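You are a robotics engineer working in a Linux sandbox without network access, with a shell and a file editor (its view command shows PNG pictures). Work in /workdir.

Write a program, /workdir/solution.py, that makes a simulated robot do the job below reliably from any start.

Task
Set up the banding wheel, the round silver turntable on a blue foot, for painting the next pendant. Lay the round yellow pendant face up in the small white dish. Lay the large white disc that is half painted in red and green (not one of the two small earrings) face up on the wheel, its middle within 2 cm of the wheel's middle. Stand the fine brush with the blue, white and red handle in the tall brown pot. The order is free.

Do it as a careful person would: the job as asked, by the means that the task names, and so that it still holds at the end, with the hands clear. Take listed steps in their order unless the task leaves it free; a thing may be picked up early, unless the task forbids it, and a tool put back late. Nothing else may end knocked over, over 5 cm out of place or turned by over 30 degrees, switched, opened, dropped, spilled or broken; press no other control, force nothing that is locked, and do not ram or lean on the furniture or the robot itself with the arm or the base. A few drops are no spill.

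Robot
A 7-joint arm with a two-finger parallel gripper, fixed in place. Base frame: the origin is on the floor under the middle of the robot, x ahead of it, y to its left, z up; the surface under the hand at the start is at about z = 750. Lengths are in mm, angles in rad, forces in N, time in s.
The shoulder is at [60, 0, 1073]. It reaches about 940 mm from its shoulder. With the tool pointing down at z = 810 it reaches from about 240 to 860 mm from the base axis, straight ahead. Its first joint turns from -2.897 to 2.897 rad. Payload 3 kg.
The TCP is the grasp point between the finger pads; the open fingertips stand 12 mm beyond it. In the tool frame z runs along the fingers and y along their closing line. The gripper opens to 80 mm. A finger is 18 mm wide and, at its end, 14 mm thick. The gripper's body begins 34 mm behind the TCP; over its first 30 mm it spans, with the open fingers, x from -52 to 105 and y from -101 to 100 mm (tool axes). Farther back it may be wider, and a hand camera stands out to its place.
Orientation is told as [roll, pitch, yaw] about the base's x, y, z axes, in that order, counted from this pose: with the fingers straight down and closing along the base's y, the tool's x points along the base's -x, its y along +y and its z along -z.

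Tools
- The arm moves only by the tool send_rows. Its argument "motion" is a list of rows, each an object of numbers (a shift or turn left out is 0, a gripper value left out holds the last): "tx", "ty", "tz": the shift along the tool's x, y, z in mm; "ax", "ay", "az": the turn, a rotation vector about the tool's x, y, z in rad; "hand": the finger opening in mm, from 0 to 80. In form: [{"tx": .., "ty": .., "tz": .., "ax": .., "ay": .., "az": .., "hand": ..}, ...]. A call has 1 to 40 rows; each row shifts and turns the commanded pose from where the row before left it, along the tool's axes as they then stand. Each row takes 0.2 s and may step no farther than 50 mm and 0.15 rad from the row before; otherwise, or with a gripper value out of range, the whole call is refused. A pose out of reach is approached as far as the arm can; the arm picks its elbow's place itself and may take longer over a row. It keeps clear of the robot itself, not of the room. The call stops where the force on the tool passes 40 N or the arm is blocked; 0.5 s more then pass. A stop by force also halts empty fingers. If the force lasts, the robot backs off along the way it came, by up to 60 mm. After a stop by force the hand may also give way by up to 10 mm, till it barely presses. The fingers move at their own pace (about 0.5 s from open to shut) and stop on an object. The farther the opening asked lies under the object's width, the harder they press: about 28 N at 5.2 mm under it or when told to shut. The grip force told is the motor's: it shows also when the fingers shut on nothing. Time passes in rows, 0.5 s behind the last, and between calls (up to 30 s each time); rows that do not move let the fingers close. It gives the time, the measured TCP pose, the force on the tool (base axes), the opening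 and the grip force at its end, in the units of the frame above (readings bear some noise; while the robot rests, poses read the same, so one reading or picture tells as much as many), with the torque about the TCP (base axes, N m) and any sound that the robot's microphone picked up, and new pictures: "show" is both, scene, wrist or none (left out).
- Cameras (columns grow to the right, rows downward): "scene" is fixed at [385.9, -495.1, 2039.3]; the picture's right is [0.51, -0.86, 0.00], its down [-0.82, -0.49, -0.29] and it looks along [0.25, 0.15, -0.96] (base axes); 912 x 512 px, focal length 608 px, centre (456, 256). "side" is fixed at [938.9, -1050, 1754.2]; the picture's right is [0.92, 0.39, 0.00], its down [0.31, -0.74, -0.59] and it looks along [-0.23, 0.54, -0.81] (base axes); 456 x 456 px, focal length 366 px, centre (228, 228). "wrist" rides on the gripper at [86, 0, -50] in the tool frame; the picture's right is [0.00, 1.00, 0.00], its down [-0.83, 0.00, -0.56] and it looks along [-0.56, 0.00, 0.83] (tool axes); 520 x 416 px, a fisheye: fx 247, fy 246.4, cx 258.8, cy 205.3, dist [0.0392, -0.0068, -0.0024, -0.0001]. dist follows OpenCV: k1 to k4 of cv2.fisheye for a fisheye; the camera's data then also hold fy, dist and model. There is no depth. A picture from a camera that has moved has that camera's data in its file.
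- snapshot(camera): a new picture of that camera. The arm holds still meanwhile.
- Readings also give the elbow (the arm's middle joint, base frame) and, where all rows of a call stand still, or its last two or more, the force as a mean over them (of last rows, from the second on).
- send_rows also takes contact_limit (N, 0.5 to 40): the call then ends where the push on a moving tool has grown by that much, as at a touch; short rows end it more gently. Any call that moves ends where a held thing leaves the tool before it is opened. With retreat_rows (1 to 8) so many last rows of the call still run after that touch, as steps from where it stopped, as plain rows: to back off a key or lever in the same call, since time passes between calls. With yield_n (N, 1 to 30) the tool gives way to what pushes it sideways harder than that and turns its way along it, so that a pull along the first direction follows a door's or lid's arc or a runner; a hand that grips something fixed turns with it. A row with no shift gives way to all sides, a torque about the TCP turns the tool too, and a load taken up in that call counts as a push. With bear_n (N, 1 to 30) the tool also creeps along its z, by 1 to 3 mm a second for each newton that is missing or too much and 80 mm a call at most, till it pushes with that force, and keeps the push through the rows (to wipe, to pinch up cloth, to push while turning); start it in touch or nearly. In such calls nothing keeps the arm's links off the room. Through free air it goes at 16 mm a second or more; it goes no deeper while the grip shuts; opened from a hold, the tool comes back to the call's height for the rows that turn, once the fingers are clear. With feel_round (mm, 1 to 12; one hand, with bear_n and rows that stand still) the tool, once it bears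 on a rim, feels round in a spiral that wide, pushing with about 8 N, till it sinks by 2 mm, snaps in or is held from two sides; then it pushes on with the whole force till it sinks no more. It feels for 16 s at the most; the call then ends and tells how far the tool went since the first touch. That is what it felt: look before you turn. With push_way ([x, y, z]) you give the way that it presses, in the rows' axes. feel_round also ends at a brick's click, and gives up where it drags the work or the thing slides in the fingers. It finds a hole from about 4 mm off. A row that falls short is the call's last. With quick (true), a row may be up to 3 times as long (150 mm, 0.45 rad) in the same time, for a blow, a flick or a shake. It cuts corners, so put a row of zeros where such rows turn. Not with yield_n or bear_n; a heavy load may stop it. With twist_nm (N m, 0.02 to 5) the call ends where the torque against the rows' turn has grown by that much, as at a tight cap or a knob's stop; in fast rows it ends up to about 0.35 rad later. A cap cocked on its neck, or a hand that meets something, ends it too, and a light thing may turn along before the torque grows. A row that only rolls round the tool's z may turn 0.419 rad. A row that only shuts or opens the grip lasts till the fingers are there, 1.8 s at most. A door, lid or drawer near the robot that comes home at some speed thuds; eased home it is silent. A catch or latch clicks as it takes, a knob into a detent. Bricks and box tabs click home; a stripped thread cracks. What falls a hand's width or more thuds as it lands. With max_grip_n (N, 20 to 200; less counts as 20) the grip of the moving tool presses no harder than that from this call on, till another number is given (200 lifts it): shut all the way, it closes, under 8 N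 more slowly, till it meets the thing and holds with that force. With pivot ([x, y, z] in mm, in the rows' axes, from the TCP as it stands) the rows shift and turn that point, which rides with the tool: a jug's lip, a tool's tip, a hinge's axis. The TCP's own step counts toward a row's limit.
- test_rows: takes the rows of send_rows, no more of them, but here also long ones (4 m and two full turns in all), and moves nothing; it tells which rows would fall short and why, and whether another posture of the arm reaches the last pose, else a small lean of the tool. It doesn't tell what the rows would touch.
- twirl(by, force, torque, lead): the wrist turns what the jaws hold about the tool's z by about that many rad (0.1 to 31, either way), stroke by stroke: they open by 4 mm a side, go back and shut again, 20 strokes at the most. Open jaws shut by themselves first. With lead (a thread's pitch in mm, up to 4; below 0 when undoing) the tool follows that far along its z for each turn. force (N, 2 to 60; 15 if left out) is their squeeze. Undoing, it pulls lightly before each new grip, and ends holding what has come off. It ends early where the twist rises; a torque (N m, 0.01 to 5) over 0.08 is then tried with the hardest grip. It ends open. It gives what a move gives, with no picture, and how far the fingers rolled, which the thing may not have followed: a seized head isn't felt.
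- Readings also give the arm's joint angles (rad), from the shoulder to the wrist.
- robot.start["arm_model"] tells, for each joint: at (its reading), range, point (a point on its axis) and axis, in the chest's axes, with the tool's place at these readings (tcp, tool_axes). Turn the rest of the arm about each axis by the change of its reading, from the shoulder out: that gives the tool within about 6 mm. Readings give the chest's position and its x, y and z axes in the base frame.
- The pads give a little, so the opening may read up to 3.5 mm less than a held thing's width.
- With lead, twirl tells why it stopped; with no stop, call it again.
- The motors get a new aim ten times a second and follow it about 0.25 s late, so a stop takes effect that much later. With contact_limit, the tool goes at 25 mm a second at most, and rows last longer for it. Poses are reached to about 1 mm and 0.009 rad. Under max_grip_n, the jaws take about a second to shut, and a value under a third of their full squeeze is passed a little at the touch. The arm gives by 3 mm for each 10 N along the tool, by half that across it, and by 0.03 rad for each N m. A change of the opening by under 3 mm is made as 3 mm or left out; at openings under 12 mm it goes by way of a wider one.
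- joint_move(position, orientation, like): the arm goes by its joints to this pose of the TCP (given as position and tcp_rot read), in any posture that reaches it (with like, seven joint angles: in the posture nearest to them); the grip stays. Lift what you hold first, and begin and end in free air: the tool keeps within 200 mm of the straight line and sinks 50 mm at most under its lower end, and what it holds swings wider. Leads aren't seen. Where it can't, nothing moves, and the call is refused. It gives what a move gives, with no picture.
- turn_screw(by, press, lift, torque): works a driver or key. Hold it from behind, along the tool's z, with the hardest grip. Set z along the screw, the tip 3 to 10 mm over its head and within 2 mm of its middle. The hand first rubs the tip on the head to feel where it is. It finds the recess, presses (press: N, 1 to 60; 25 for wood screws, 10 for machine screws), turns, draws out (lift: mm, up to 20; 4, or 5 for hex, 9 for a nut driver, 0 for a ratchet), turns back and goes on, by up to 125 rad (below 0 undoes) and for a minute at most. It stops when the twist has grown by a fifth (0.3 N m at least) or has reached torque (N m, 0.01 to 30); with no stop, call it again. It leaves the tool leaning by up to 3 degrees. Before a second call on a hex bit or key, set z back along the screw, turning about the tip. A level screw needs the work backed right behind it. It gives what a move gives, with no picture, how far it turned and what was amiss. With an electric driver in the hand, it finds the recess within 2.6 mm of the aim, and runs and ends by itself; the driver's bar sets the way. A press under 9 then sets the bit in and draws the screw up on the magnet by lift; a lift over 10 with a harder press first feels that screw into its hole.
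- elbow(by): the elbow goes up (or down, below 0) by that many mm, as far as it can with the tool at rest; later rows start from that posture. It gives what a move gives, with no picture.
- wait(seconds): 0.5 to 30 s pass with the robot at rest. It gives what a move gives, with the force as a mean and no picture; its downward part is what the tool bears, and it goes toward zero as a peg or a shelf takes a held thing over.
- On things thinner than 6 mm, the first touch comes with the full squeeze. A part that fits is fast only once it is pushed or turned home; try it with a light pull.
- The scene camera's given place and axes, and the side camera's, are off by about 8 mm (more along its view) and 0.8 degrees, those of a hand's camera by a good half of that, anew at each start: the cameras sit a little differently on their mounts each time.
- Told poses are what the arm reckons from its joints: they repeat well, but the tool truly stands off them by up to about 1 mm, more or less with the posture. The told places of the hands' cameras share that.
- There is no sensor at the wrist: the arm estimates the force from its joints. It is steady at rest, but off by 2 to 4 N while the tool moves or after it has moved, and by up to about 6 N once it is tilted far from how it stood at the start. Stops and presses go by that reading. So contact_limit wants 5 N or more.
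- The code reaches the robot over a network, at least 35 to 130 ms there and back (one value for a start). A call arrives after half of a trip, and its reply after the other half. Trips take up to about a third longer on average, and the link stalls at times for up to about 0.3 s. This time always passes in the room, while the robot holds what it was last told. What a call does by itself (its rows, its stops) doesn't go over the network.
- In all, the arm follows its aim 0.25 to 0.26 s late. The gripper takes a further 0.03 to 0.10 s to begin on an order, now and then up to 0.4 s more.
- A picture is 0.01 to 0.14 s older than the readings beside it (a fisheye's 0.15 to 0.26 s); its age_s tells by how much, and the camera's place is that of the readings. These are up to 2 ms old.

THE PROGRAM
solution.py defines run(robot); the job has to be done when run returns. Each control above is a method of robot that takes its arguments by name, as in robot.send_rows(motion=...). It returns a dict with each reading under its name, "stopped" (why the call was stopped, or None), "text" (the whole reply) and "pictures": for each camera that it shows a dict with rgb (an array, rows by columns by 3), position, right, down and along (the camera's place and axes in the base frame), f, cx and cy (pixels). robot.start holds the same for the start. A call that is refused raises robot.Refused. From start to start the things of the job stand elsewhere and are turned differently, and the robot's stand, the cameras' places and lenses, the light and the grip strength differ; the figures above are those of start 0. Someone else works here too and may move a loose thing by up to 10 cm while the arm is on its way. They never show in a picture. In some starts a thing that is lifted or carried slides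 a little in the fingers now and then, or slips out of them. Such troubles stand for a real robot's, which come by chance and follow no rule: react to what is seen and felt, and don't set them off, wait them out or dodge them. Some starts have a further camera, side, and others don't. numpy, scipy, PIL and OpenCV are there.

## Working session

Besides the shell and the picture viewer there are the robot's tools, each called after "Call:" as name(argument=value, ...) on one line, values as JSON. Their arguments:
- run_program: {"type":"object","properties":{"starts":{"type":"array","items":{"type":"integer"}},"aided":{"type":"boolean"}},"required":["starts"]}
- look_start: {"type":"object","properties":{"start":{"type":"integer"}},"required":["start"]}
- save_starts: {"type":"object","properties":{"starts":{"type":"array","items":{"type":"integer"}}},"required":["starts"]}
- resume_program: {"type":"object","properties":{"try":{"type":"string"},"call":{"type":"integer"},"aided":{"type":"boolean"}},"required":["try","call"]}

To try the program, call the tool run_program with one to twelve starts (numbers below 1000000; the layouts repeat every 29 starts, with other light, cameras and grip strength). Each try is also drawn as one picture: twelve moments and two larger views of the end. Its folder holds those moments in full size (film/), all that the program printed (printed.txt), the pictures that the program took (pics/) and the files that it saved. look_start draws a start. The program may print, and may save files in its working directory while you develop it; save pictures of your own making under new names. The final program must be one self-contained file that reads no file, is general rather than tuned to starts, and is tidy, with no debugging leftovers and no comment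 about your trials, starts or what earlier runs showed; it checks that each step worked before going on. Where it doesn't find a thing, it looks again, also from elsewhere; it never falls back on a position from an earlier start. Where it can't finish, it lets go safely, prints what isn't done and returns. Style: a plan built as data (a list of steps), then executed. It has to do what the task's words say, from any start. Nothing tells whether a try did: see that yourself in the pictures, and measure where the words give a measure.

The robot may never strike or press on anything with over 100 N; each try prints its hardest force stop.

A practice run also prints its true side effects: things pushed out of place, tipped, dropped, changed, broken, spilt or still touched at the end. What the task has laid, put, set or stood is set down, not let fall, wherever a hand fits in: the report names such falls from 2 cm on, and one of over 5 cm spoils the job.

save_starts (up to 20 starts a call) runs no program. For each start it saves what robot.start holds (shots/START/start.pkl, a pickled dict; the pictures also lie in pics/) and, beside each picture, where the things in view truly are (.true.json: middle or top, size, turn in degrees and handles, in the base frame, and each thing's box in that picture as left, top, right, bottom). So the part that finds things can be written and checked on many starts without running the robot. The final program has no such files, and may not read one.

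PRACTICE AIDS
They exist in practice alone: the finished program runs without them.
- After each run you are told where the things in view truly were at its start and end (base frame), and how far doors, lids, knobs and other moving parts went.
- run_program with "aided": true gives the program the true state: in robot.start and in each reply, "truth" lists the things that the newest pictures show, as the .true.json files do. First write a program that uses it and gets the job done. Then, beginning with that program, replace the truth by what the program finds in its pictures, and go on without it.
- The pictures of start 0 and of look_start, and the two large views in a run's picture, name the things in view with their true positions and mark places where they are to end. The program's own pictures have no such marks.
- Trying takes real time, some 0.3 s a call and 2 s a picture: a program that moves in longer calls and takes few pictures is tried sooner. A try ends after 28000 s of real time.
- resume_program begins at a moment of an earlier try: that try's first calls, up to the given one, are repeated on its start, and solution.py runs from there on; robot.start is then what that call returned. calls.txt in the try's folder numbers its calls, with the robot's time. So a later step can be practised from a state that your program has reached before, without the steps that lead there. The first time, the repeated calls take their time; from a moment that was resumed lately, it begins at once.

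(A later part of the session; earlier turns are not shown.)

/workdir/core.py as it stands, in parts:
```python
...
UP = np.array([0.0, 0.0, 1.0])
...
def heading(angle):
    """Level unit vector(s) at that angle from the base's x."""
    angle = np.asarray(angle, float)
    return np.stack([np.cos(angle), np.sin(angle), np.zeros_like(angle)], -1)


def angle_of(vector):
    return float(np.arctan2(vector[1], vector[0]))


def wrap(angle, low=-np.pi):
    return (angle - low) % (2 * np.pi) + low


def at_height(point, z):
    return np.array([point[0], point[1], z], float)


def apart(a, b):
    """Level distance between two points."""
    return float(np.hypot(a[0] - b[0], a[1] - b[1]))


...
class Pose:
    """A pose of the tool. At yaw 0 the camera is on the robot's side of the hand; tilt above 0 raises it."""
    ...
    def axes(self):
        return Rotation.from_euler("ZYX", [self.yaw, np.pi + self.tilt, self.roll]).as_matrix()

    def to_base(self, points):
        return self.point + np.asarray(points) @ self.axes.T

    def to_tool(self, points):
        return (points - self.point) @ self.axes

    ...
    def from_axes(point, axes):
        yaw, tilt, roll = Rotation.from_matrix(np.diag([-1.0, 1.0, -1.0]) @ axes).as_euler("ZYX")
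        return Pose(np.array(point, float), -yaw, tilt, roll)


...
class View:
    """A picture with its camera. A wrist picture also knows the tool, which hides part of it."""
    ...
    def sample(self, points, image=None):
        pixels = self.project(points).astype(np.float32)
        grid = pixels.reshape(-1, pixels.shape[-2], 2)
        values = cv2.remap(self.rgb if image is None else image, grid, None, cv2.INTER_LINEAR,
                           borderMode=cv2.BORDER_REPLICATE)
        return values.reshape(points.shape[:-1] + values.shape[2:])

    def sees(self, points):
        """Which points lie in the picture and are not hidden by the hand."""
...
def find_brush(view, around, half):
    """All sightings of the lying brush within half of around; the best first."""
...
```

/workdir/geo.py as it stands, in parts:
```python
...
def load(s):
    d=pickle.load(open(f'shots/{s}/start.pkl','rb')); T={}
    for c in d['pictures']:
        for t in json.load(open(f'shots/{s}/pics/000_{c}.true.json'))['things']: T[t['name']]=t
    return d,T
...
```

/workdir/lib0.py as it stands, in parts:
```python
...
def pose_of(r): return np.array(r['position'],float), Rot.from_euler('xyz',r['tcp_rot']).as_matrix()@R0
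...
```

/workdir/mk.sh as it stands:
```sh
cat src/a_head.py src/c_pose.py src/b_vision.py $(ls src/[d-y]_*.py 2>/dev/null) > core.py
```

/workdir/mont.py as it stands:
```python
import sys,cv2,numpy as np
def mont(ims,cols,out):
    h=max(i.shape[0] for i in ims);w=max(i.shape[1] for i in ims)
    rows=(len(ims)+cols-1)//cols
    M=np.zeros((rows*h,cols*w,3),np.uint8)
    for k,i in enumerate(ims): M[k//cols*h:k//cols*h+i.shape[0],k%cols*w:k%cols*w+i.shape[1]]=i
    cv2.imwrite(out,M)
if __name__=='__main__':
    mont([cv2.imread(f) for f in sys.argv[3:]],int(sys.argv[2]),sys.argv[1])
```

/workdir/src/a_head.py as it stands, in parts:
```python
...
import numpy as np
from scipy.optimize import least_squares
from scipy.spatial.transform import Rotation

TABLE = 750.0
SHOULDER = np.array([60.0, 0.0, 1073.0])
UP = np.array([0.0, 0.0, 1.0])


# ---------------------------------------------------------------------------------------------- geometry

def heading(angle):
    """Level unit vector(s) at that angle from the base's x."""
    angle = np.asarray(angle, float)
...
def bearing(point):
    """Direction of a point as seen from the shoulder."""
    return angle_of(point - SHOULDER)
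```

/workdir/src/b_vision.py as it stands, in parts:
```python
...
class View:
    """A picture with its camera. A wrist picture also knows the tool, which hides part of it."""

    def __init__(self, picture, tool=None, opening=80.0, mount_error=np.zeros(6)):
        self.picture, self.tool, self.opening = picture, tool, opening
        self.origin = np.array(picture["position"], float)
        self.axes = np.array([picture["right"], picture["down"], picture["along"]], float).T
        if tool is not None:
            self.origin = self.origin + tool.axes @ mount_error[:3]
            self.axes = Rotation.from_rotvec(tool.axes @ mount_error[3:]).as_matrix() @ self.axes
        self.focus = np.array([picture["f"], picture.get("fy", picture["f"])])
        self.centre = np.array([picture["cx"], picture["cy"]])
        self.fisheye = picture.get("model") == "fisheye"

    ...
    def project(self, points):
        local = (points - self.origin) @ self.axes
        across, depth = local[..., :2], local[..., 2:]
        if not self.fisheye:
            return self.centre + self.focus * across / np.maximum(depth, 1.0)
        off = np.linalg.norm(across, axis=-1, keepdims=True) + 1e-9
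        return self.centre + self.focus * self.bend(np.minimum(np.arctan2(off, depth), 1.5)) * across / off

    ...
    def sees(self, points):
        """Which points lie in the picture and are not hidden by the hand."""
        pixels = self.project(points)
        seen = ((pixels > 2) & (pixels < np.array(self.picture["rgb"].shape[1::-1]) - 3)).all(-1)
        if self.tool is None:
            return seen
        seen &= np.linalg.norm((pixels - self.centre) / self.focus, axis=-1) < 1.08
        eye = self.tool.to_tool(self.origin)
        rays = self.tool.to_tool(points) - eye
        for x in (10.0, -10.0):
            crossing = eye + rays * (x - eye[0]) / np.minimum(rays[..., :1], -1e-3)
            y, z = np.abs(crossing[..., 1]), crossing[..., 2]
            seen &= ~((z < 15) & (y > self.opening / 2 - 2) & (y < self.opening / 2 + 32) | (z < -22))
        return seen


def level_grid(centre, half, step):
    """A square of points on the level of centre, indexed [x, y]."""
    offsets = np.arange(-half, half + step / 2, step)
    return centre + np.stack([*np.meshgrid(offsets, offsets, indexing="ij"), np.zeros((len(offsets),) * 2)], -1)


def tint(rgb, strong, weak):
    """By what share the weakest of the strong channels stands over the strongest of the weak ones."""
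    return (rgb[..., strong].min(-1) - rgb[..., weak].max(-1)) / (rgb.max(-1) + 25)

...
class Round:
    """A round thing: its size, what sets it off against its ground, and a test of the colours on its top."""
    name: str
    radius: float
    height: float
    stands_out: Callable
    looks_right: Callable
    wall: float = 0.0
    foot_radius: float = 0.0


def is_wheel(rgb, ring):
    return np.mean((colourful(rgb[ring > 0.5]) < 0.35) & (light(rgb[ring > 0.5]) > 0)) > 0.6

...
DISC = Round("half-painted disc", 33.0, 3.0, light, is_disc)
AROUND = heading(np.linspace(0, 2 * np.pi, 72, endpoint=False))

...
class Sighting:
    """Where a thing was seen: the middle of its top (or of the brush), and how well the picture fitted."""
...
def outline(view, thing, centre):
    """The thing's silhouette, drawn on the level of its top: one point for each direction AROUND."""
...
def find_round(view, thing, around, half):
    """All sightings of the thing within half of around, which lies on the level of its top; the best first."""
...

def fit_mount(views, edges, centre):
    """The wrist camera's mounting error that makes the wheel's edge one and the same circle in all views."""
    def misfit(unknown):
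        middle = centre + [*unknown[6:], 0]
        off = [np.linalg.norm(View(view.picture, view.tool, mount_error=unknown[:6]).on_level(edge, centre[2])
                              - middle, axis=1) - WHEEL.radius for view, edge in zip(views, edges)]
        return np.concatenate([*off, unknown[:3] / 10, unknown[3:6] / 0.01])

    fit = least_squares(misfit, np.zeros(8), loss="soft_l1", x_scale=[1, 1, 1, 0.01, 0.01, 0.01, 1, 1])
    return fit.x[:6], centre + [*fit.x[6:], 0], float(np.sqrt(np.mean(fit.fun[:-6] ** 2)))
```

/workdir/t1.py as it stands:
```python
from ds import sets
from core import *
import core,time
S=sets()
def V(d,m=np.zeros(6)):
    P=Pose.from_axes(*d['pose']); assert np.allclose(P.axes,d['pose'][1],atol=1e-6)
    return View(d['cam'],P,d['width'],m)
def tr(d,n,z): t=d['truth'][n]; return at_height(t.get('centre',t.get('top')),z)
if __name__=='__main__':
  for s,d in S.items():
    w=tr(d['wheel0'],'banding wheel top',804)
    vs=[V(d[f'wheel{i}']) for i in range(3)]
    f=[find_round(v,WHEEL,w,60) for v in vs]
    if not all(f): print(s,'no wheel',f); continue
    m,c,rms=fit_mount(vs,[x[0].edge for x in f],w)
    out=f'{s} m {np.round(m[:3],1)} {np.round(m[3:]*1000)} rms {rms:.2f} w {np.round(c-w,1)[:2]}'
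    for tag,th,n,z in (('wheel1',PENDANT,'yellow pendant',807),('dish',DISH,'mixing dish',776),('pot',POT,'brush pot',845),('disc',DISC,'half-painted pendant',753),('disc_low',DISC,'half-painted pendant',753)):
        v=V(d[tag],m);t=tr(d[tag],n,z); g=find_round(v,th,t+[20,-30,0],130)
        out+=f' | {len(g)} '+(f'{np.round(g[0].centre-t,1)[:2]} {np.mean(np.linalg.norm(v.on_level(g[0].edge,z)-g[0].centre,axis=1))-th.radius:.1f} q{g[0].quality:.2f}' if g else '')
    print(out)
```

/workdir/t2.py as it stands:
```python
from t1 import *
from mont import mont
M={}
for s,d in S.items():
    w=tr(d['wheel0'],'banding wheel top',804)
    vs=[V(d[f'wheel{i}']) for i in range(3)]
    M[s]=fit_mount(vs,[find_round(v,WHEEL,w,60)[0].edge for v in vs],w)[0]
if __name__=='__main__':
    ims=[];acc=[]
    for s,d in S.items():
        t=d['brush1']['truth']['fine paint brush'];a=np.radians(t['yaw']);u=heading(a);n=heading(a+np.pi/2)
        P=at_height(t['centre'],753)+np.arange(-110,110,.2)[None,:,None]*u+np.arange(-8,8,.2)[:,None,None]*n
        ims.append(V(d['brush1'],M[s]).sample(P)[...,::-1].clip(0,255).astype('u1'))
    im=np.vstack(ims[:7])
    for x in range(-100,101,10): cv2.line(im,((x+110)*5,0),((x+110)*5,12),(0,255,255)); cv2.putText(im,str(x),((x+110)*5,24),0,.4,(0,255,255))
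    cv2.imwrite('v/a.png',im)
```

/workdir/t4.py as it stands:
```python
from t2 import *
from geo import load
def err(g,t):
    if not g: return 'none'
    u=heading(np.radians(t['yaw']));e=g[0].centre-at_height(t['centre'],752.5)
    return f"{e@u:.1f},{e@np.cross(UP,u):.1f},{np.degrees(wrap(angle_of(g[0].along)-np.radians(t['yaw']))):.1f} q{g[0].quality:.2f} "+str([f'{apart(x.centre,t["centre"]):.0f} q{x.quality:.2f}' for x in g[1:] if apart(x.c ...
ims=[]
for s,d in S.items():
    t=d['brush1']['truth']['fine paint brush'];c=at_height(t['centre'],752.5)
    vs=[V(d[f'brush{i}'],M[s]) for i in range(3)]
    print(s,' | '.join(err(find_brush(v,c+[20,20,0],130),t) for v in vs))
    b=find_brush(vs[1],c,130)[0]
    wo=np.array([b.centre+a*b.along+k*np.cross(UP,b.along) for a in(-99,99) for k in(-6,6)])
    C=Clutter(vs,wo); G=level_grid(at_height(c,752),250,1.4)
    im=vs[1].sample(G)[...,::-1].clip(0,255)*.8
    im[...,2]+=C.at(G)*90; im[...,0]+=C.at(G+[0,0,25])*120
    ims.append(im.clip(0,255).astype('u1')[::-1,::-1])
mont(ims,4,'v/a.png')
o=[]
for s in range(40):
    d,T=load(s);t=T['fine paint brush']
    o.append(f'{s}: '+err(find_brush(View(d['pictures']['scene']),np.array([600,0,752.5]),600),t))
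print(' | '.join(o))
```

```bash
cd /workdir; python3 - <<'E'
import pickle,numpy as np,cv2
from mont import mont
from lib0 import pose_of
from core import Pose
ims=[]
for d in ['005_start17','007_start17','007_start6']:
    L=pickle.load(open(f'runs/{d}/log.pkl','rb'))
    for i,r in enumerate(L):
        if 'wrist' in r['pictures'] and 'position' in r and r['width']<10:
            P=Pose.from_axes(*pose_of(r))
            t=[x for x in r.get('truth',[]) if 'fine' in x['name']]
            print(d,i,np.round(P.point),np.round(np.degrees([P.yaw,P.tilt])),r['width'],t and (t[0]['centre'],t[0]['yaw'],t[0]['tilt']))
            ims.append(r['pictures']['wrist']['rgb'][...,::-1][:,140:380])
print(len(ims))
mont(ims[:12],6,'v/a.png')
E
```

```text
005_start17 3 [898. 237. 766.] [ 16. -27.] 0.0 ([853.0, 118.0, 753.0], 162.0, 0)
005_start17 4 [899. 237. 800.] [ 16. -27.] 0.0 ([853.0, 118.0, 753.0], 162.0, 0)
005_start17 5 [720.  39. 850.] [ 16. -27.] 0.0 ([853.0, 118.0, 753.0], 162.0, 0)
005_start17 9 [810. 132. 764.] [-18.  12.] 3.6 ([853.0, 118.0, 753.0], 162.0, 0)
005_start17 10 [811. 132. 800.] [-18.  12.] 3.6 ([853.0, 118.0, 779.0], 162.0, 14)
005_start17 11 [710. 132. 900.] [-18.  12.] 3.9 ([748.0, 120.0, 869.0], 162.0, 30)
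005_start17 12 [ 599.  326. 1004.] [-63.  56.] 3.9 ([602.0, 319.0, 954.0], 116.0, 74)
005_start17 13 [607. 313. 964.] [-63.  56.] 3.9 ([610.0, 307.0, 914.0], 117.0, 74)
005_start17 14 [605. 313. 904.] [-63.  56.] 3.9 ([609.0, 306.0, 853.0], 117.0, 74)
005_start17 15 [605. 314. 897.] [-63.  56.] 3.9 ([609.0, 306.0, 847.0], 116.0, 74)
007_start17 2 [810. 132. 840.] [-18.   0.] 3.6 ([854.0, 118.0, 830.0], 162.0, 0)
007_start17 3 [810. 132. 850.] [-18.   0.] 3.3 ([856.0, 117.0, 841.0], 162.0, 0)
007_start17 6 [816. 130. 840.] [-18.  12.] 3.6 ([860.0, 116.0, 829.0], 162.0, 0)
007_start17 7 [815. 130. 849.] [-18.  12.] 3.6 ([859.0, 116.0, 838.0], 162.0, 1)
007_start17 10 [812. 129. 840.] [-18.  -0.] 3.9 ([853.0, 116.0, 816.0], 162.0, 21)
007_start17 11 [813. 128. 850.] [-18.   0.] 3.9 ([853.0, 115.0, 825.0], 162.0, 22)
007_start17 14 [815. 128. 840.] [-18.  12.] 0.0 ([856.0, 115.0, 753.0], 162.0, 0)
007_start17 15 [816. 128. 850.] [-18.  12.] 0.0 ([856.0, 115.0, 753.0], 162.0, 0)
007_start17 18 [813. 130. 840.] [-19. -10.] 3.3 ([857.0, 115.0, 830.0], 161.0, 45)
007_start17 19 [812. 131. 850.] [-19. -10.] 3.3 ([857.0, 116.0, 839.0], 161.0, 45)
007_start6 2 [ 616. -380.  839.] [-63.   0.] 3.8 ([637.0, -420.0, 829.0], 117.0, 1)
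007_start6 3 [ 616. -380.  849.] [-63.   0.] 3.8 ([636.0, -420.0, 839.0], 117.0, 1)
007_start6 6 [ 617. -382.  840.] [-63.  12.] 3.9 ([637.0, -419.0, 829.0], 117.0, 0)
007_start6 7 [ 618. -381.  850.] [-63.  12.] 3.9 ([637.0, -419.0, 839.0], 117.0, 0)
007_start6 10 [ 616. -380.  840.] [-62.   0.] 3.8 ([637.0, -420.0, 831.0], 118.0, 0)
007_start6 11 [ 616. -380.  850.] [-62.   0.] 3.8 ([637.0, -420.0, 840.0], 118.0, 0)
007_start6 14 [ 617. -381.  840.] [-62.  12.] 3.8 ([637.0, -418.0, 828.0], 118.0, 0)
007_start6 15 [ 616. -382.  850.] [-62.  12.] 3.8 ([636.0, -420.0, 838.0], 118.0, 0)
007_start6 18 [ 614. -377.  840.] [-62. -10.] 3.8 ([637.0, -418.0, 829.0], 118.0, 1)
007_start6 19 [ 615. -378.  850.] [-62. -10.] 3.8 ([637.0, -419.0, 839.0], 118.0, 0)
30
```

View /workdir/v/a.png

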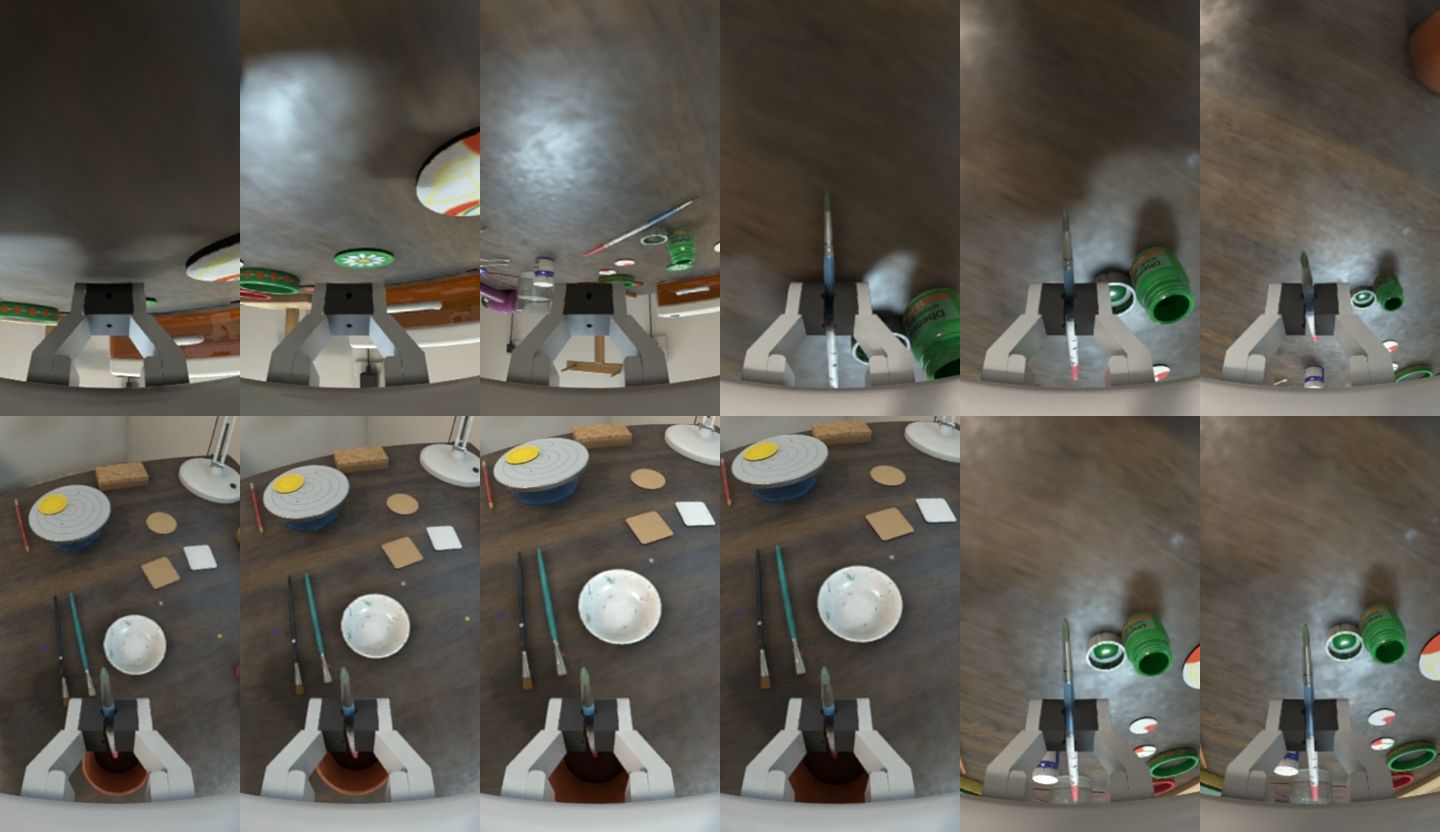

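```bash
cd /workdir; cut -c1-190 runs/007_start17/printed.txt | tail -42; python3 - <<'E'
import pickle
L=pickle.load(open('runs/007_start17/log.pkl','rb'))
print(L[14]['text'][:900])
E
```

```text
0 45 200 0 z 762.9 762.1 (762.1, 1.5) (3.6, 40.4) 3.3 ([854.0, 118.0, 830.0], 162.0, 0) ([856.0, 117.0, 841.0], 162.0, 0)
12 45 25 0 z 764.5 763.8 (763.8, -0.3) (3.6, 25.5) 3.6 ([860.0, 116.0, 829.0], 162.0, 0) ([859.0, 116.0, 838.0], 162.0, 1)
0 45 25 0 z 762.9 762.1 (762.1, 2.1) (3.9, 25.3) 3.9 ([853.0, 116.0, 816.0], 162.0, 21) ([853.0, 115.0, 825.0], 162.0, 22)
12 45 200 0 z 764.5 771.3 (771.3, -0.1) (0.0, 31.7) 0.0 ([856.0, 115.0, 753.0], 162.0, 0) ([856.0, 115.0, 753.0], 162.0, 0)
-10 45 200 0 z 764.3 763.4 (763.4, 1.0) (3.3, 41.5) 3.3 ([857.0, 115.0, 830.0], 161.0, 45) ([857.0, 116.0, 839.0], 161.0, 45)
t: 79.3
position: [814.8, 128.2, 840.0]
tcp_rot: [0.002, 0.206, -0.311]
ft_force: [-1.2, 2.6, -0.9]
wrist_torque: [-0.49, -0.13, -0.02]
width: 0.0
gripper_force: 31.7
joint angles: [0.11, 1.246, 0.093, 0.634, 0.005, 1.449, 0.457]
elbow: [382.9, 44.0, 1096.0]
joints allow a turn about the tool's z of: [1.571, -4.189]
chest position: [0.1, -0.1, 1073.0]
chest axes: [[1.0, 0.0, 0.0], [0.0, 1.0, 0.0], [0.0, 0.0, 1.0]]
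```

```bash
cd /workdir; cat > t5.py <<'E'
from t2 import *
from geo import load
def cont(view,b):
    out=[]
    for colour,first,last in (RED_BAND,WHITE_BAND,BLUE_BAND):
        places=np.arange(first+3,last-2,1.0); across=np.arange(-7,7.1,1)
        P=b.centre+places[:,None,None]*b.along+across[:,None]*np.cross(UP,b.along)
        c=cv2.blur(colour(view.sample(P)),(1,7)); r=c[:,6:9].max(1)-np.maximum(c[:,:3].min(1),c[:,-3:].min(1))
        s=view.sees(P[:,7]); out.append(np.percentile(r[s],[20,50]) if s.sum()>5 else [9,9])
    return np.array(out).T.ravel()
for name,items in (('wrist',[(V(d[f'brush{i}'],M[s]),d['brush1']['truth']['fine paint brush'],130,8) for s,d in S.items() for i in range(3)]),
                   ('scene',[(View(load(s)[0]['pictures']['scene']),load(s)[1]['fine paint brush'],600,45) for s in range(40)])):
    T=[];F=[]
    for v,t,half,tol in items:
        c=at_height(t['centre'],752.5)
        g=find_brush(v,c+[20,20,0] if half<200 else np.array([600,0,752.5]),half); hit=False
        for b in g:
            ok=apart(b.centre,c)<tol and abs(wrap(angle_of(b.along)-np.radians(t['yaw'])))<.1
            if ok and not hit: T.append(cont(v,b)); hit=True
            elif not ok: F.append(cont(v,b))
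    T=np.array(T);F=np.array(F)
    print(name,len(items),len(T),len(F)); print(np.round(np.percentile(T,[0,10,50],axis=0),2)); print(np.round(np.sort(T[:,:3].min(1))[:8],3),np.round(np.sort(F[:,:3].min(1))[::-1][:10],3))
    print(np.round(np.sort(T[:,3:].min(1))[:8],3),np.round(np.sort(F[:,3:].min(1))[::-1][:10],3))
E
python3 t5.py
```

```text
wrist 36 36 31
[[0.23 0.   0.25 0.25 0.06 0.27]
 [0.26 0.03 0.29 0.27 0.11 0.34]
 [0.3  0.41 0.37 0.32 0.44 0.42]]
[0.002 0.009 0.014 0.025 0.026 0.039 0.039 0.059] [-0.022 -0.025 -0.025 -0.027 -0.028 -0.028 -0.028 -0.029 -0.03  -0.031]
[0.059 0.073 0.082 0.101 0.114 0.124 0.133 0.139] [-0.006 -0.007 -0.008 -0.011 -0.011 -0.012 -0.013 -0.013 -0.014 -0.014]
scene 40 29 50
[[0.08 0.29 0.11 0.1  0.31 0.12]
 [0.1  0.35 0.17 0.12 0.37 0.18]
 [0.18 0.44 0.28 0.2  0.46 0.33]]
[0.079 0.08  0.104 0.105 0.107 0.139 0.14  0.147] [ 0.04   0.023  0.017  0.017  0.016  0.014  0.012  0.008 -0.004 -0.007]
[0.096 0.099 0.119 0.121 0.123 0.154 0.155 0.165] [0.102 0.101 0.099 0.09  0.085 0.08  0.079 0.064 0.058 0.02 ]
```

```bash
cd /workdir; cat > src/d_brush.py <<'E'
# ---------------------------------------------------------------------------------------------- the brush

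@dataclass(frozen=True)
class Rod:
    """The brush. Places on it are counted from its middle toward the bristles."""
    name: str = "fine brush"
    half_length: float = 95.0
    height: float = 2.5

    def find(self, view, around, half):
        return find_brush(view, around, half)


BRUSH = Rod()
RED_BAND, WHITE_BAND, BLUE_BAND = BANDS = (red, -95, -47), (light, -47, 32), (blue, 32, 67)


def band_strip(view, band, centre, along, across):
    """A band's colour at the places of it that the view shows (rows), at these offsets to its left (columns)."""
    colour, first, last = band
    places = np.arange(first + 3, last - 2, 1.0)
    middle = centre + places[:, None] * along
    seen = view.sees(middle)
    strip = cv2.blur(colour(view.sample(middle[:, None] + across[:, None] * np.cross(UP, along))), (1, 7))
    return places[seen], strip[seen]


def band_contrast(view, band, centre, along):
    """How well the band stands out as a thin line over most of its length; None if it is out of sight."""
    places, strip = band_strip(view, band, centre, along, np.arange(-7.0, 8.0))
    if len(places) < 12:
        return None
    return np.percentile(strip[:, 6:9].max(1) - np.maximum(strip[:, :3].min(1), strip[:, -3:].min(1)), 35)


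def fit_brush(view, centre, along):
    """Fits the brush's line to its red and blue bands, and its place on that line to their ends."""
    across = np.arange(-12, 12.1, 0.5)
    for _ in range(3):
        marks = []
        for band in (RED_BAND, BLUE_BAND):
            places, strip = band_strip(view, band, centre, along, across)
            if len(places) < 12:
                return None
            profile = np.convolve(np.median(strip, 0), np.hanning(9), "same")
            ridge = profile[14:-14] - np.maximum(profile[4:-24], profile[24:-4])
            marks.append((places.mean(), across[14:-14][ridge.argmax()]))
        slope, side = np.polyfit(*np.transpose(marks), 1)
        centre, along = centre + side * np.cross(UP, along), heading(angle_of(along) + slope)
        places = np.arange(-125, 100, 0.5)
        line = view.sample(centre + places[:, None] * along)
        shifts, match = np.arange(-20, 20, 0.5), 0
        for colour, first, last in (RED_BAND, BLUE_BAND):
            total = np.cumsum(colour(line))
            for end, sign in ((first, 1), (last, -1)):
                before, at, after = (np.interp(end + shifts + step, places, total) for step in (-8, 0, 8))
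                match = match + sign * (after - 2 * at + before)
        centre = centre + shifts[match.argmax()] * along
    on_red, on_white, on_blue = (band_contrast(view, band, centre, along) or 0.0 for band in BANDS)
    quality = min(on_red, on_blue, 4 * on_white)
    return Sighting(centre, quality, along=along) if quality > 0.07 else None


def find_brush(view, around, half):
    """All sightings of the lying brush within half of around; the best first."""
    step = 1.5 if half < 250 else 2.0
    grid = level_grid(around, half + BRUSH.half_length, step)
    rgb, seen = view.sample(grid), view.sees(grid)
    wide = cv2.getStructuringElement(cv2.MORPH_ELLIPSE, (7, 7))
    thin = {colour: seen * np.minimum(cv2.morphologyEx(cv2.GaussianBlur(colour(rgb), (0, 0), 0.7),
                                                       cv2.MORPH_TOPHAT, wide), 0.15)
            for colour in (red, light, blue)}
    seeds = np.argwhere((thin[blue] > 0.04) & (thin[blue] == cv2.dilate(thin[blue], np.ones((2, 2)))))
    seeds = seeds[np.argsort(-thin[blue][tuple(seeds.T)])[:3000]]
    if not len(seeds):
        return []
    ways = heading(np.radians(np.arange(0, 360, 1.5)))
    seed_place = np.mean(BLUE_BAND[1:])

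    def strength(colour, first, last):
        cells = [(seeds[:, None] + ways[:, :2] * (place - seed_place) / step).astype(np.float32)
                 for place in np.linspace(first + 4, last - 4, 6)]
        values = [cv2.remap(thin[colour], cell[..., 1], cell[..., 0], cv2.INTER_LINEAR) for cell in cells]
        return (np.mean(values, 0) + np.min(values, 0)) / 2

    score = np.minimum(strength(*RED_BAND), strength(*BLUE_BAND)) * (0.03 + strength(*WHITE_BAND))
    found = []
    for _ in range(8):
        seed, way = np.unravel_index(score.argmax(), score.shape)
        found.append(fit_brush(view, grid[tuple(seeds[seed])] - seed_place * ways[way], ways[way]))
        score[np.linalg.norm(seeds - seeds[seed], axis=1) * step < 30] = 0
    return sorted(filter(None, found), key=lambda sighting: -sighting.quality)


def brush_lies_there(view, brush):
    """Whether the bands that a close view shows still lie where they were."""
    return any((band_contrast(view, band, brush.centre, brush.along) or 0.0) > 0.1 for band in BANDS)


NIP = np.array([0.0, 0.0, 9.0])


def brush_in_hand(view, place):
    """How the brush, gripped near that place with its bristles toward the camera, sits in the fingers.

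    Returns its droop (the angle of its handle from the tool's -x toward z) and the place that is held.
    """
    droops, helds = np.radians(np.arange(-40, 85, 1.0)), place + np.arange(-21, 22, 3.0)
    places = np.arange(-95, 95.1, 2.5)
    to_bristles = np.stack([np.cos(droops), 0 * droops, -np.sin(droops)], -1)
    axis = NIP + to_bristles[:, None, None] * (places - helds[:, None])[..., None]
    pixels = view.project(view.tool.to_base(axis))
    weight = np.minimum(np.linalg.norm(np.gradient(pixels, axis=2), axis=-1), 4.0)
    eye = view.tool.to_tool(view.origin)
    rays = axis - eye
    weight *= (rays[..., 2] > 0) & (rays[..., 0] > rays[..., 2] * (eye[0] + 32) / (eye[2] + 34))
    best = -np.inf
    for aside in (-1.0, 0.0, 1.0):
        middle, left, right = (view.sample(view.tool.to_base(axis + [0, aside + y, 0])) for y in (0, -4.5, 4.5))
        evidence = np.minimum(*(np.abs(middle - side).max(-1) for side in (left, right))) / (middle.max(-1) + 25)
        for colour, first, last in BANDS:
            ridge = colour(middle) - np.maximum(colour(left), colour(right))
            evidence = np.where((places >= first) & (places < last), ridge, evidence)
        evidence = (np.clip(evidence, 0, 0.2) - 0.07) * np.where(places < RED_BAND[2], 4, 1)
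        best = np.maximum(best, (evidence * weight).sum(2) - 0.005 * (helds - place) ** 2)
    droop, held = np.unravel_index(best.argmax(), best.shape)
    return droops[droop], helds[held]


E
python3 - <<'E'
import re
s=open('src/b_vision.py').read()
s=s.replace('''    wall: float = 0.0
    foot_radius: float = 0.0
''','''    wall: float = 0.0
    foot_radius: float = 0.0

    def find(self, view, around, half):
        return find_round(view, self, around, half)
''')
open('src/b_vision.py','w').write(s)
E
sh mk.sh; python3 t4.py | cut -c1-1500
cat > t6.py <<'E'
from t2 import *
import pickle
from lib0 import pose_of
for d in ['005_start17','007_start17','007_start6']:
    L=pickle.load(open(f'runs/{d}/log.pkl','rb'))
    for i,r in enumerate(L):
        if 'wrist' in r['pictures'] and 'position' in r and 2<r['width']<10:
            P=Pose.from_axes(*pose_of(r)); t=[x for x in r['truth'] if 'fine' in x['name']][0]
            c=P.to_tool(np.array(t['centre']))-NIP
            for m in ([M[17]] if '17' in d else [np.zeros(6)]):
                t0=time.time();g,h=brush_in_hand(View(r['pictures']['wrist'],P,r['width'],m),45)
                print(d,i,'true',np.round([np.degrees(np.arctan2(c[2],-c[0])),np.linalg.norm(c)]),'est',np.round([np.degrees(g),h]),round(time.time()-t0,2))
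E
python3 t6.py
```

```text
0 -1.1,-0.1,0.0 q0.07  | -0.6,0.2,-0.2 q0.33  | -2.1,-0.8,-0.1 q0.31 
1 1.0,-1.3,0.3 q0.23  | -0.4,-2.5,0.2 q0.34  | -0.3,-2.2,0.4 q0.32 
2 1.3,0.2,-0.2 q0.34  | 0.2,-0.5,0.2 q0.31  | 0.5,-0.4,0.2 q0.28 
3 -1.5,-2.0,-0.6 q0.35  | -0.8,-0.8,-0.2 q0.31  | 0.6,-1.5,0.0 q0.27 
5 -0.2,-1.4,-0.2 q0.32  | 0.3,-0.7,-0.2 q0.30  | -0.3,-1.2,0.0 q0.27 
7 -1.0,2.3,-0.6 q0.19  | -0.9,1.9,-0.5 q0.31  | 0.5,1.8,-0.5 q0.25 
9 -0.0,2.0,-0.2 q0.34  | 0.6,1.1,-0.2 q0.33  | -1.4,1.1,0.0 q0.28 
11 -0.8,1.4,-0.7 q0.31  | -0.9,-1.4,-0.2 q0.32  | -0.5,1.6,0.0 q0.28 
12 0.3,-0.8,-0.2 q0.31  | 0.0,-2.5,0.0 q0.31  | 0.6,-1.2,0.2 q0.29 
16 0.9,-0.5,-0.5 q0.28  | 0.2,-0.6,-0.5 q0.30  | 0.0,0.3,-0.5 q0.28 
17 -0.4,-0.2,-0.1 q0.33  | 0.2,-0.3,-0.1 q0.31  | -0.5,0.5,0.2 q0.24 
26 -0.5,0.9,-0.5 q0.27  | -0.4,-3.0,0.0 q0.33  | 0.5,-0.1,-0.2 q0.32 
0: 6.3,-7.1,0.0 q0.22  | 1: -7.4,-9.3,-0.8 q0.08  | 2: -0.5,17.2,0.1 q0.23  | 3: none | 4: 10.7,17.6,-0.5 q0.21  | 5: -16.7,4.8,0.8 q0.19 ['219 q0.08'] | 6: -5.1,17.3,0.7 q0.14  | 7: -12.9,-10.2,-0.7 q0.22  | 8: 0.9,-0.5,-0.5 q0.17  | 9: none | 10: 1.6,13.4,0.2 q0.13  | 11: -2.0,-0.3,-0.2 q0.21  | 12: 6.3,16.4,-0.3 q0.22  | 13: -11.4,-5.7,0.2 q0.15  | 14: 7.0,2.1,0.2 q0.21  | 15: -6.3,-10.3,-0.5 q0.21  | 16: none | 17: -30.1,-4.8,1.5 q0.09  | 18: 6.0,-3.7,0.5 q0.19 ['197 q0.08'] | 19: 4.9,17.3,-0.5 q0.19  | 20: 11.0,5.5,-0.2 q0.09  | 21: 7.2,-2.6,0.5 q0.19  | 22: none | 23: -1.1,5.9,0.0 q0.16  | 24: 11.7,7.2,0.2 q0.21  | 25: 11.1,11.1,-1.0 q0.22  | 26: 5.6,-4.5,-0.5 q0.09  | 27: 5.3,-4.1,0.2 q0.15  | 28: -2.7,-0.6,-0.7 q0.19 ['207 q0.09'] | 29: 3.7,-5.1,0.1 q0.13  | 30: 13.6,-12.0,0.0 q0.11  | 31: -16.7,-12.2,0.0 q0.12  | 32: -13.9,-10.5,-0.5 q0.17  | 33: none | 34: 5.6,13.8,-1.2 q0.08  | 35: 14.9,17.2,-0.5 q0.20  | 36: 20.4,5.2,0.5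 q0.22  | 37: 0.1,-7.6,0.8 q0.19  | 38: -6.6,6.0,-0.2 q0.15  | 39: none
005_start17 9 true [-10.  47.] est [-22.  45.] 0.33
005_start17 10 true [ 3. 48.] est [ 1. 51.] 0.34
005_start17 11 true [16. 47.] est [16. 54.] 0.34
005_start17 12 true [16. 47.] est [14. 57.] 0.33
005_start17 13 true [16. 47.] est [14. 57.] 0.34
005_start17 14 true [16. 48.] est [14. 57.] 0.34
005_start17 15 true [15. 48.] est [16. 54.] 0.33
007_start17 2 true [ 0. 46.] est [-1. 48.] 0.33
007_start17 3 true [ 0. 48.] est [-1. 51.] 0.33
007_start17 6 true [-9. 48.] est [-21.  54.] 0.33
007_start17 7 true [-10.  48.] est [-21.  48.] 0.33
007_start17 10 true [20. 45.] est [20. 51.] 0.34
007_start17 11 true [21. 45.] est [20. 51.] 0.36
007_start17 18 true [12. 45.] est [ 9. 48.] 0.34
007_start17 19 true [13. 45.] est [ 9. 42.] 0.35
007_start6 2 true [ 1. 45.] est [ 0. 48.] 0.35
007_start6 3 true [ 1. 45.] est [ 0. 51.] 0.35
007_start6 6 true [-9. 45.] est [-26.  45.] 0.34
007_start6 7 true [-9. 44.] est [-22.  48.] 0.36
007_start6 10 true [ 1. 45.] est [-1. 48.] 0.36
007_start6 11 true [ 1. 45.] est [-1. 48.] 0.38
007_start6 14 true [-8. 44.] est [-23.  45.] 0.36
007_start6 15 true [-9. 45.] est [-22.  48.] 0.34
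007_start6 18 true [13. 45.] est [ 9. 45.] 0.36
007_start6 19 true [12. 46.] est [ 9. 45.] 0.35
```

```bash
cd /workdir; df -h . | tail -1; ls runs/008_start0 runs/008_start0/pics | head -30; cat runs/008_start0/calls.txt | head -5; cat runs/008_start0/pics/001_wrist.json; grep -rh "fall short\|every row" runs/*/printed.txt | cut -c1-400 | sort | uniq | head -5
```

```text
/dev/vda        252G  1.9G   80G   3% /
runs/008_start0:
calls.txt
data.pkl
film
film.png
pics
printed.txt
solution.py

runs/008_start0/pics:
000_scene.json
000_scene.png
000_side.json
000_side.png
000_wrist.json
000_wrist.png
001_wrist.json
001_wrist.png
002_wrist.json
002_wrist.png
004_wrist.json
004_wrist.png
005_wrist.json
005_wrist.png
007_wrist.json
007_wrist.png
008_wrist.json
008_wrist.png
009_wrist.json
009_wrist.png
1 4.1 s send_rows
2 7.1 s send_rows
3 10.3 s send_rows
4 14.6 s send_rows
5 16.9 s send_rows
{"position": [578.2, 280.6, 960.6], "right": [0.8115, 0.5843, 0.0019], "down": [0.4817, -0.6709, 0.5637], "along": [0.3307, -0.4566, -0.8259], "f": 247.0, "cx": 258.8, "cy": 205.3, "fy": 246.4, "dist": [0.0392, -0.0068, -0.0024, -0.0001], "model": "fisheye", "age_s": 0.245}dict_keys(['stopped', 'text', 'every row is in reach', 'truth', 'pictures']) every row is in reach
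{'stopped': None, 'text': 'would fall short: row 2, 3 (row 2: the arm is stretched; short by 161.0 mm and 0.0 rad; no clear posture reaches the last pose from here)', 'would fall short': 'row 2, 3 (row 2: the arm is stretched; short by 161.0 mm and 0.0 rad; no clear posture reaches the last pose from here)', 'truth': [{'name': 'yellow pendant', 'centre': [655.0, 236.0, 805.0], 'size': [56.0, 56.0,
```

```bash
cd /workdir; python3 - <<'E'
s=open('src/b_vision.py').read()
s=s.replace('''    """A picture with its camera. A wrist picture also knows the tool, which hides part of it."""

    def __init__(self, picture, tool=None, opening=80.0, mount_error=np.zeros(6)):
        self.picture, self.tool, self.opening = picture, tool, opening
''','''    """A picture with its camera. A wrist picture also knows the hand and its load, which hide part of it."""

    def __init__(self, picture, tool=None, opening=80.0, mount_error=np.zeros(6), load=None):
        self.picture, self.tool, self.opening, self.load = picture, tool, opening, load
''')
old=s[s.index("        eye = self.tool.to_tool(self.origin)\n"):s.index("def level_grid")]
s=s.replace(old,'''        eye = self.tool.to_tool(self.origin)
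        rays = self.tool.to_tool(points) - eye
        for x in (10.0, -10.0):
            crossing = eye + rays * (x - eye[0]) / np.minimum(rays[..., :1], -1e-3)
            beyond_pad, z = np.abs(crossing[..., 1]) - self.opening / 2, crossing[..., 2]
            seen &= ~((z < 15) & (beyond_pad > np.where(z < -6, 5, -2)) & (beyond_pad < 32))
        if isinstance(self.load, Round):
            crossing = eye + rays * (NIP[2] - eye[2]) / np.maximum(rays[..., 2:], 1e-3)
            seen &= np.linalg.norm(crossing[..., :2], axis=-1) > self.load.radius + 6
        return seen & ~behind_gripper(rays)


def behind_gripper(rays):
    """Which rays from the wrist camera (in the tool's axes) end on the gripper's body."""
    return rays[..., 2] < -0.29 * rays[..., 0]


''')
s=s.replace('''def fit_mount(''','''def stands_there(view, thing, centre):
    """Whether the part of its outline that a close view shows is where it should be."""
    line = outline(view, thing, centre)
    inner, outer = line - 4 * AROUND, line + 6 * AROUND
    seen = view.sees(inner) & view.sees(outer)
    contrast = thing.stands_out(view.sample(inner)) - thing.stands_out(view.sample(outer))
    return seen.sum() < 3 or np.mean(contrast[seen] > 0.05) > 0.6


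def fit_mount(''')
open('src/b_vision.py','w').write(s)

s=open('src/a_head.py').read()
s=s.replace('''UP = np.array([0.0, 0.0, 1.0])
''','''UP = np.array([0.0, 0.0, 1.0])
NIP = np.array([0.0, 0.0, 10.0])    # where the fingertips hold a thin thing, in the tool's frame


class Trouble(Exception):
    """Something did not go as expected; the step is begun anew."""
''').replace("from scipy.optimize import least_squares\n","from scipy.optimize import least_squares\n")
open('src/a_head.py','w').write(s)

s=open('src/d_brush.py').read()
s=s[:s.index("def brush_lies_there")]+'''def brush_droop(view, place, least):
    """The angle, from the tool's -x toward its z, at which the handle leaves the fingers.

    The brush is held near that place, with its bristles toward the camera.
    """
    droops, helds = np.arange(least, 1.5, 0.017), place + np.arange(-21, 22, 3.0)
    places = np.arange(-95, 95.1, 2.5)
    to_bristles = np.stack([np.cos(droops), 0 * droops, -np.sin(droops)], -1)
    axis = NIP + to_bristles[:, None, None] * (places - helds[:, None])[..., None]
    pixels = view.project(view.tool.to_base(axis))
    weight = np.minimum(np.linalg.norm(np.gradient(pixels, axis=2), axis=-1), 4.0)
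    weight *= ~behind_gripper(axis - view.tool.to_tool(view.origin)) * np.where(places < RED_BAND[2], 4, 1)
    best = -np.inf
    for aside in (-1.0, 0.0, 1.0):
        middle, left, right = (view.sample(view.tool.to_base(axis + [0, aside + y, 0])) for y in (0, -4.5, 4.5))
        evidence = np.minimum(*(np.abs(middle - side).max(-1) for side in (left, right))) / (middle.max(-1) + 25)
        for colour, first, last in BANDS:
            ridge = colour(middle) - np.maximum(colour(left), colour(right))
            evidence = np.where((places >= first) & (places < last), ridge, evidence)
        match = ((np.clip(evidence, 0, 0.2) - 0.07) * weight).sum(2) - 0.005 * (helds - place) ** 2
        best = np.maximum(best, match.max(1))
    return droops[best.argmax()]


def brush_stands_in(view, pot):
    """Whether the brush's white and blue bands show on some line from the pot's floor over its rim."""
    foot = at_height(pot, TABLE + FLOOR)[None, None] + 27 * AROUND[::2, None]
    along = pot + 28 * heading(np.linspace(0, 2 * np.pi, 144)) - foot
    along /= np.linalg.norm(along, axis=-1, keepdims=True)
    across = np.cross(along, pot - view.origin)
    across /= np.linalg.norm(across, axis=-1, keepdims=True) + 1e-9
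    contrasts = []
    for colour, first, last in ((light, -10, WHITE_BAND[2]), BLUE_BAND):
        places = BRUSH.half_length + np.linspace(first + 6, last - 6, 6)
        line = foot[:, :, None] + along[:, :, None] * places[:, None]
        middle, left, right = (colour(view.sample(line + across[:, :, None] * side)) for side in (0, -6, 6))
        contrasts.append(np.median(middle - np.maximum(left, right), -1))
    return np.min(contrasts, 0).max() > 0.12


'''
open('src/d_brush.py','w').write(s)
s=open('src/b_vision.py').read()
s=s.replace('''AROUND = heading(''','''FLOOR = 4.0    # height of the floor inside the dish and the pot
AROUND = heading(''')
open('src/b_vision.py','w').write(s)
E
cat > src/f_arm.py <<'E'
# ------------------------------------------------------------------------------------------------ the arm

def box_surface(xs, ys, zs):
    """Points about 9 mm apart on the faces of a box."""
    ticks = [np.linspace(low, high, int((high - low) / 9) + 2) for low, high in (xs, ys, zs)]
    points = np.stack(np.meshgrid(*ticks), -1).reshape(-1, 3)
    return points[((points == points.min(0)) | (points == points.max(0))).any(1)]


HAND_BODY = np.vstack([box_surface((-32, 32), (-102, 102), (-106, -34)),
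                       box_surface((-52, -32), (-22, 22), (-80, -34)),
                       box_surface((32, 105), (-18, 18), (-70, -34))])


def fingers(opening):
    one = np.vstack([box_surface((-9, 9), (opening / 2, opening / 2 + 14), (-6, 12)),
                     box_surface((-9, 9), (opening / 2, opening / 2 + 28), (-34, -14))])
    return np.vstack([one, one * [1, -1, 1]])


def stretch(pose):
    """How far the wrist is from the shoulder at this pose."""
    local = pose.to_tool(SHOULDER) + [0, 0, 207]
    return float(np.hypot(local[2], np.hypot(local[0], local[1]) - 88))


class Arm:
    """Moves the tool through poses, and knows what the fingers hold."""

    def __init__(self, robot):
        self.robot = robot
        self.reading = robot.start
        self.load = None

    @property
    def pose(self):
        turn = Rotation.from_euler("xyz", self.reading["tcp_rot"]).as_matrix()
        pose = Pose.from_axes(self.reading["position"], turn @ np.diag([-1.0, 1.0, -1.0]))
        return Pose(pose.point, wrap(pose.yaw, bearing(pose.point) - 2.35), pose.tilt, pose.roll)

    @property
    def opening(self):
        return self.reading["width"]

    def rows(self, goals, pace, turn_pace=0.14, ease=True):
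        """Rows that lead through the goals, none longer than pace."""
        rows, here = [], self.pose
        for goal in goals:
            begin, end = (np.array([*pose.point, pose.yaw, pose.tilt, pose.roll]) for pose in (here, goal))
            span = max(np.linalg.norm((end - begin)[:3]) / pace, np.linalg.norm((end - begin)[3:]) / turn_pace)
            steps = np.ones(int(span) + 1)
            if ease:
                steps = np.concatenate([[0.25, 0.6], steps, [0.6, 0.25]])
            for share in np.cumsum(steps) / steps.sum():
                values = begin + share * (end - begin)
                there = Pose(values[:3], *values[3:])
                turn = Rotation.from_matrix(here.axes.T @ there.axes).as_rotvec()
                rows.append(dict(zip(("tx", "ty", "tz", "ax", "ay", "az"),
                                     map(float, [*here.to_tool(there.point), *turn]))))
                here = there
        return rows

    def can_follow(self, *goals):
        return "every row is in reach" in self.robot.test_rows(motion=self.rows(goals, 150, 0.4, ease=False))

    def send(self, rows, **options):
        """Runs the rows; tells whether they ran to their end."""
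        self.reading = self.robot.send_rows(motion=rows, **options)
        if self.load and not self.grips(self.load):
            lost, self.load = self.load, None
            raise Trouble(f"the {lost.name} left the fingers")
        return not self.reading["stopped"]

    def grips(self, thing):
        narrowest, widest = thing.grip_widths
        return narrowest < self.opening < widest

    def move(self, *goals):
        """Goes through the goals in free air."""
        rows = self.rows(goals, 25 if self.load else 40, 0.1 if self.load else 0.13)
        for first in range(0, len(rows), 40):
            if not self.send(rows[first:first + 40]):
                raise Trouble(f"the arm stopped: {self.reading['stopped']}")

    def feel_toward(self, goal, force, pace):
        """Goes slowly to the goal; tells whether it touched something on the way.

        The force reading jumps when a move begins, so a touch counts once it is felt twice at one place.
        """
        touched = None
        for _ in range(6):
            rows = self.rows([goal], pace, ease=False)
            if self.send(rows[:40], contact_limit=force):
                if len(rows) <= 40:
                    return False
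            elif touched is not None and np.linalg.norm(self.pose.point - touched) < 2:
                break
            else:
                touched = self.pose.point
        return True

    def set_fingers(self, opening):
        self.load = None
        self.send([{"hand": float(opening)}])

    def picture(self):
        self.send([{}], show="wrist")
        return self.reading["pictures"]["wrist"]


E
```

```text
(no output)
```

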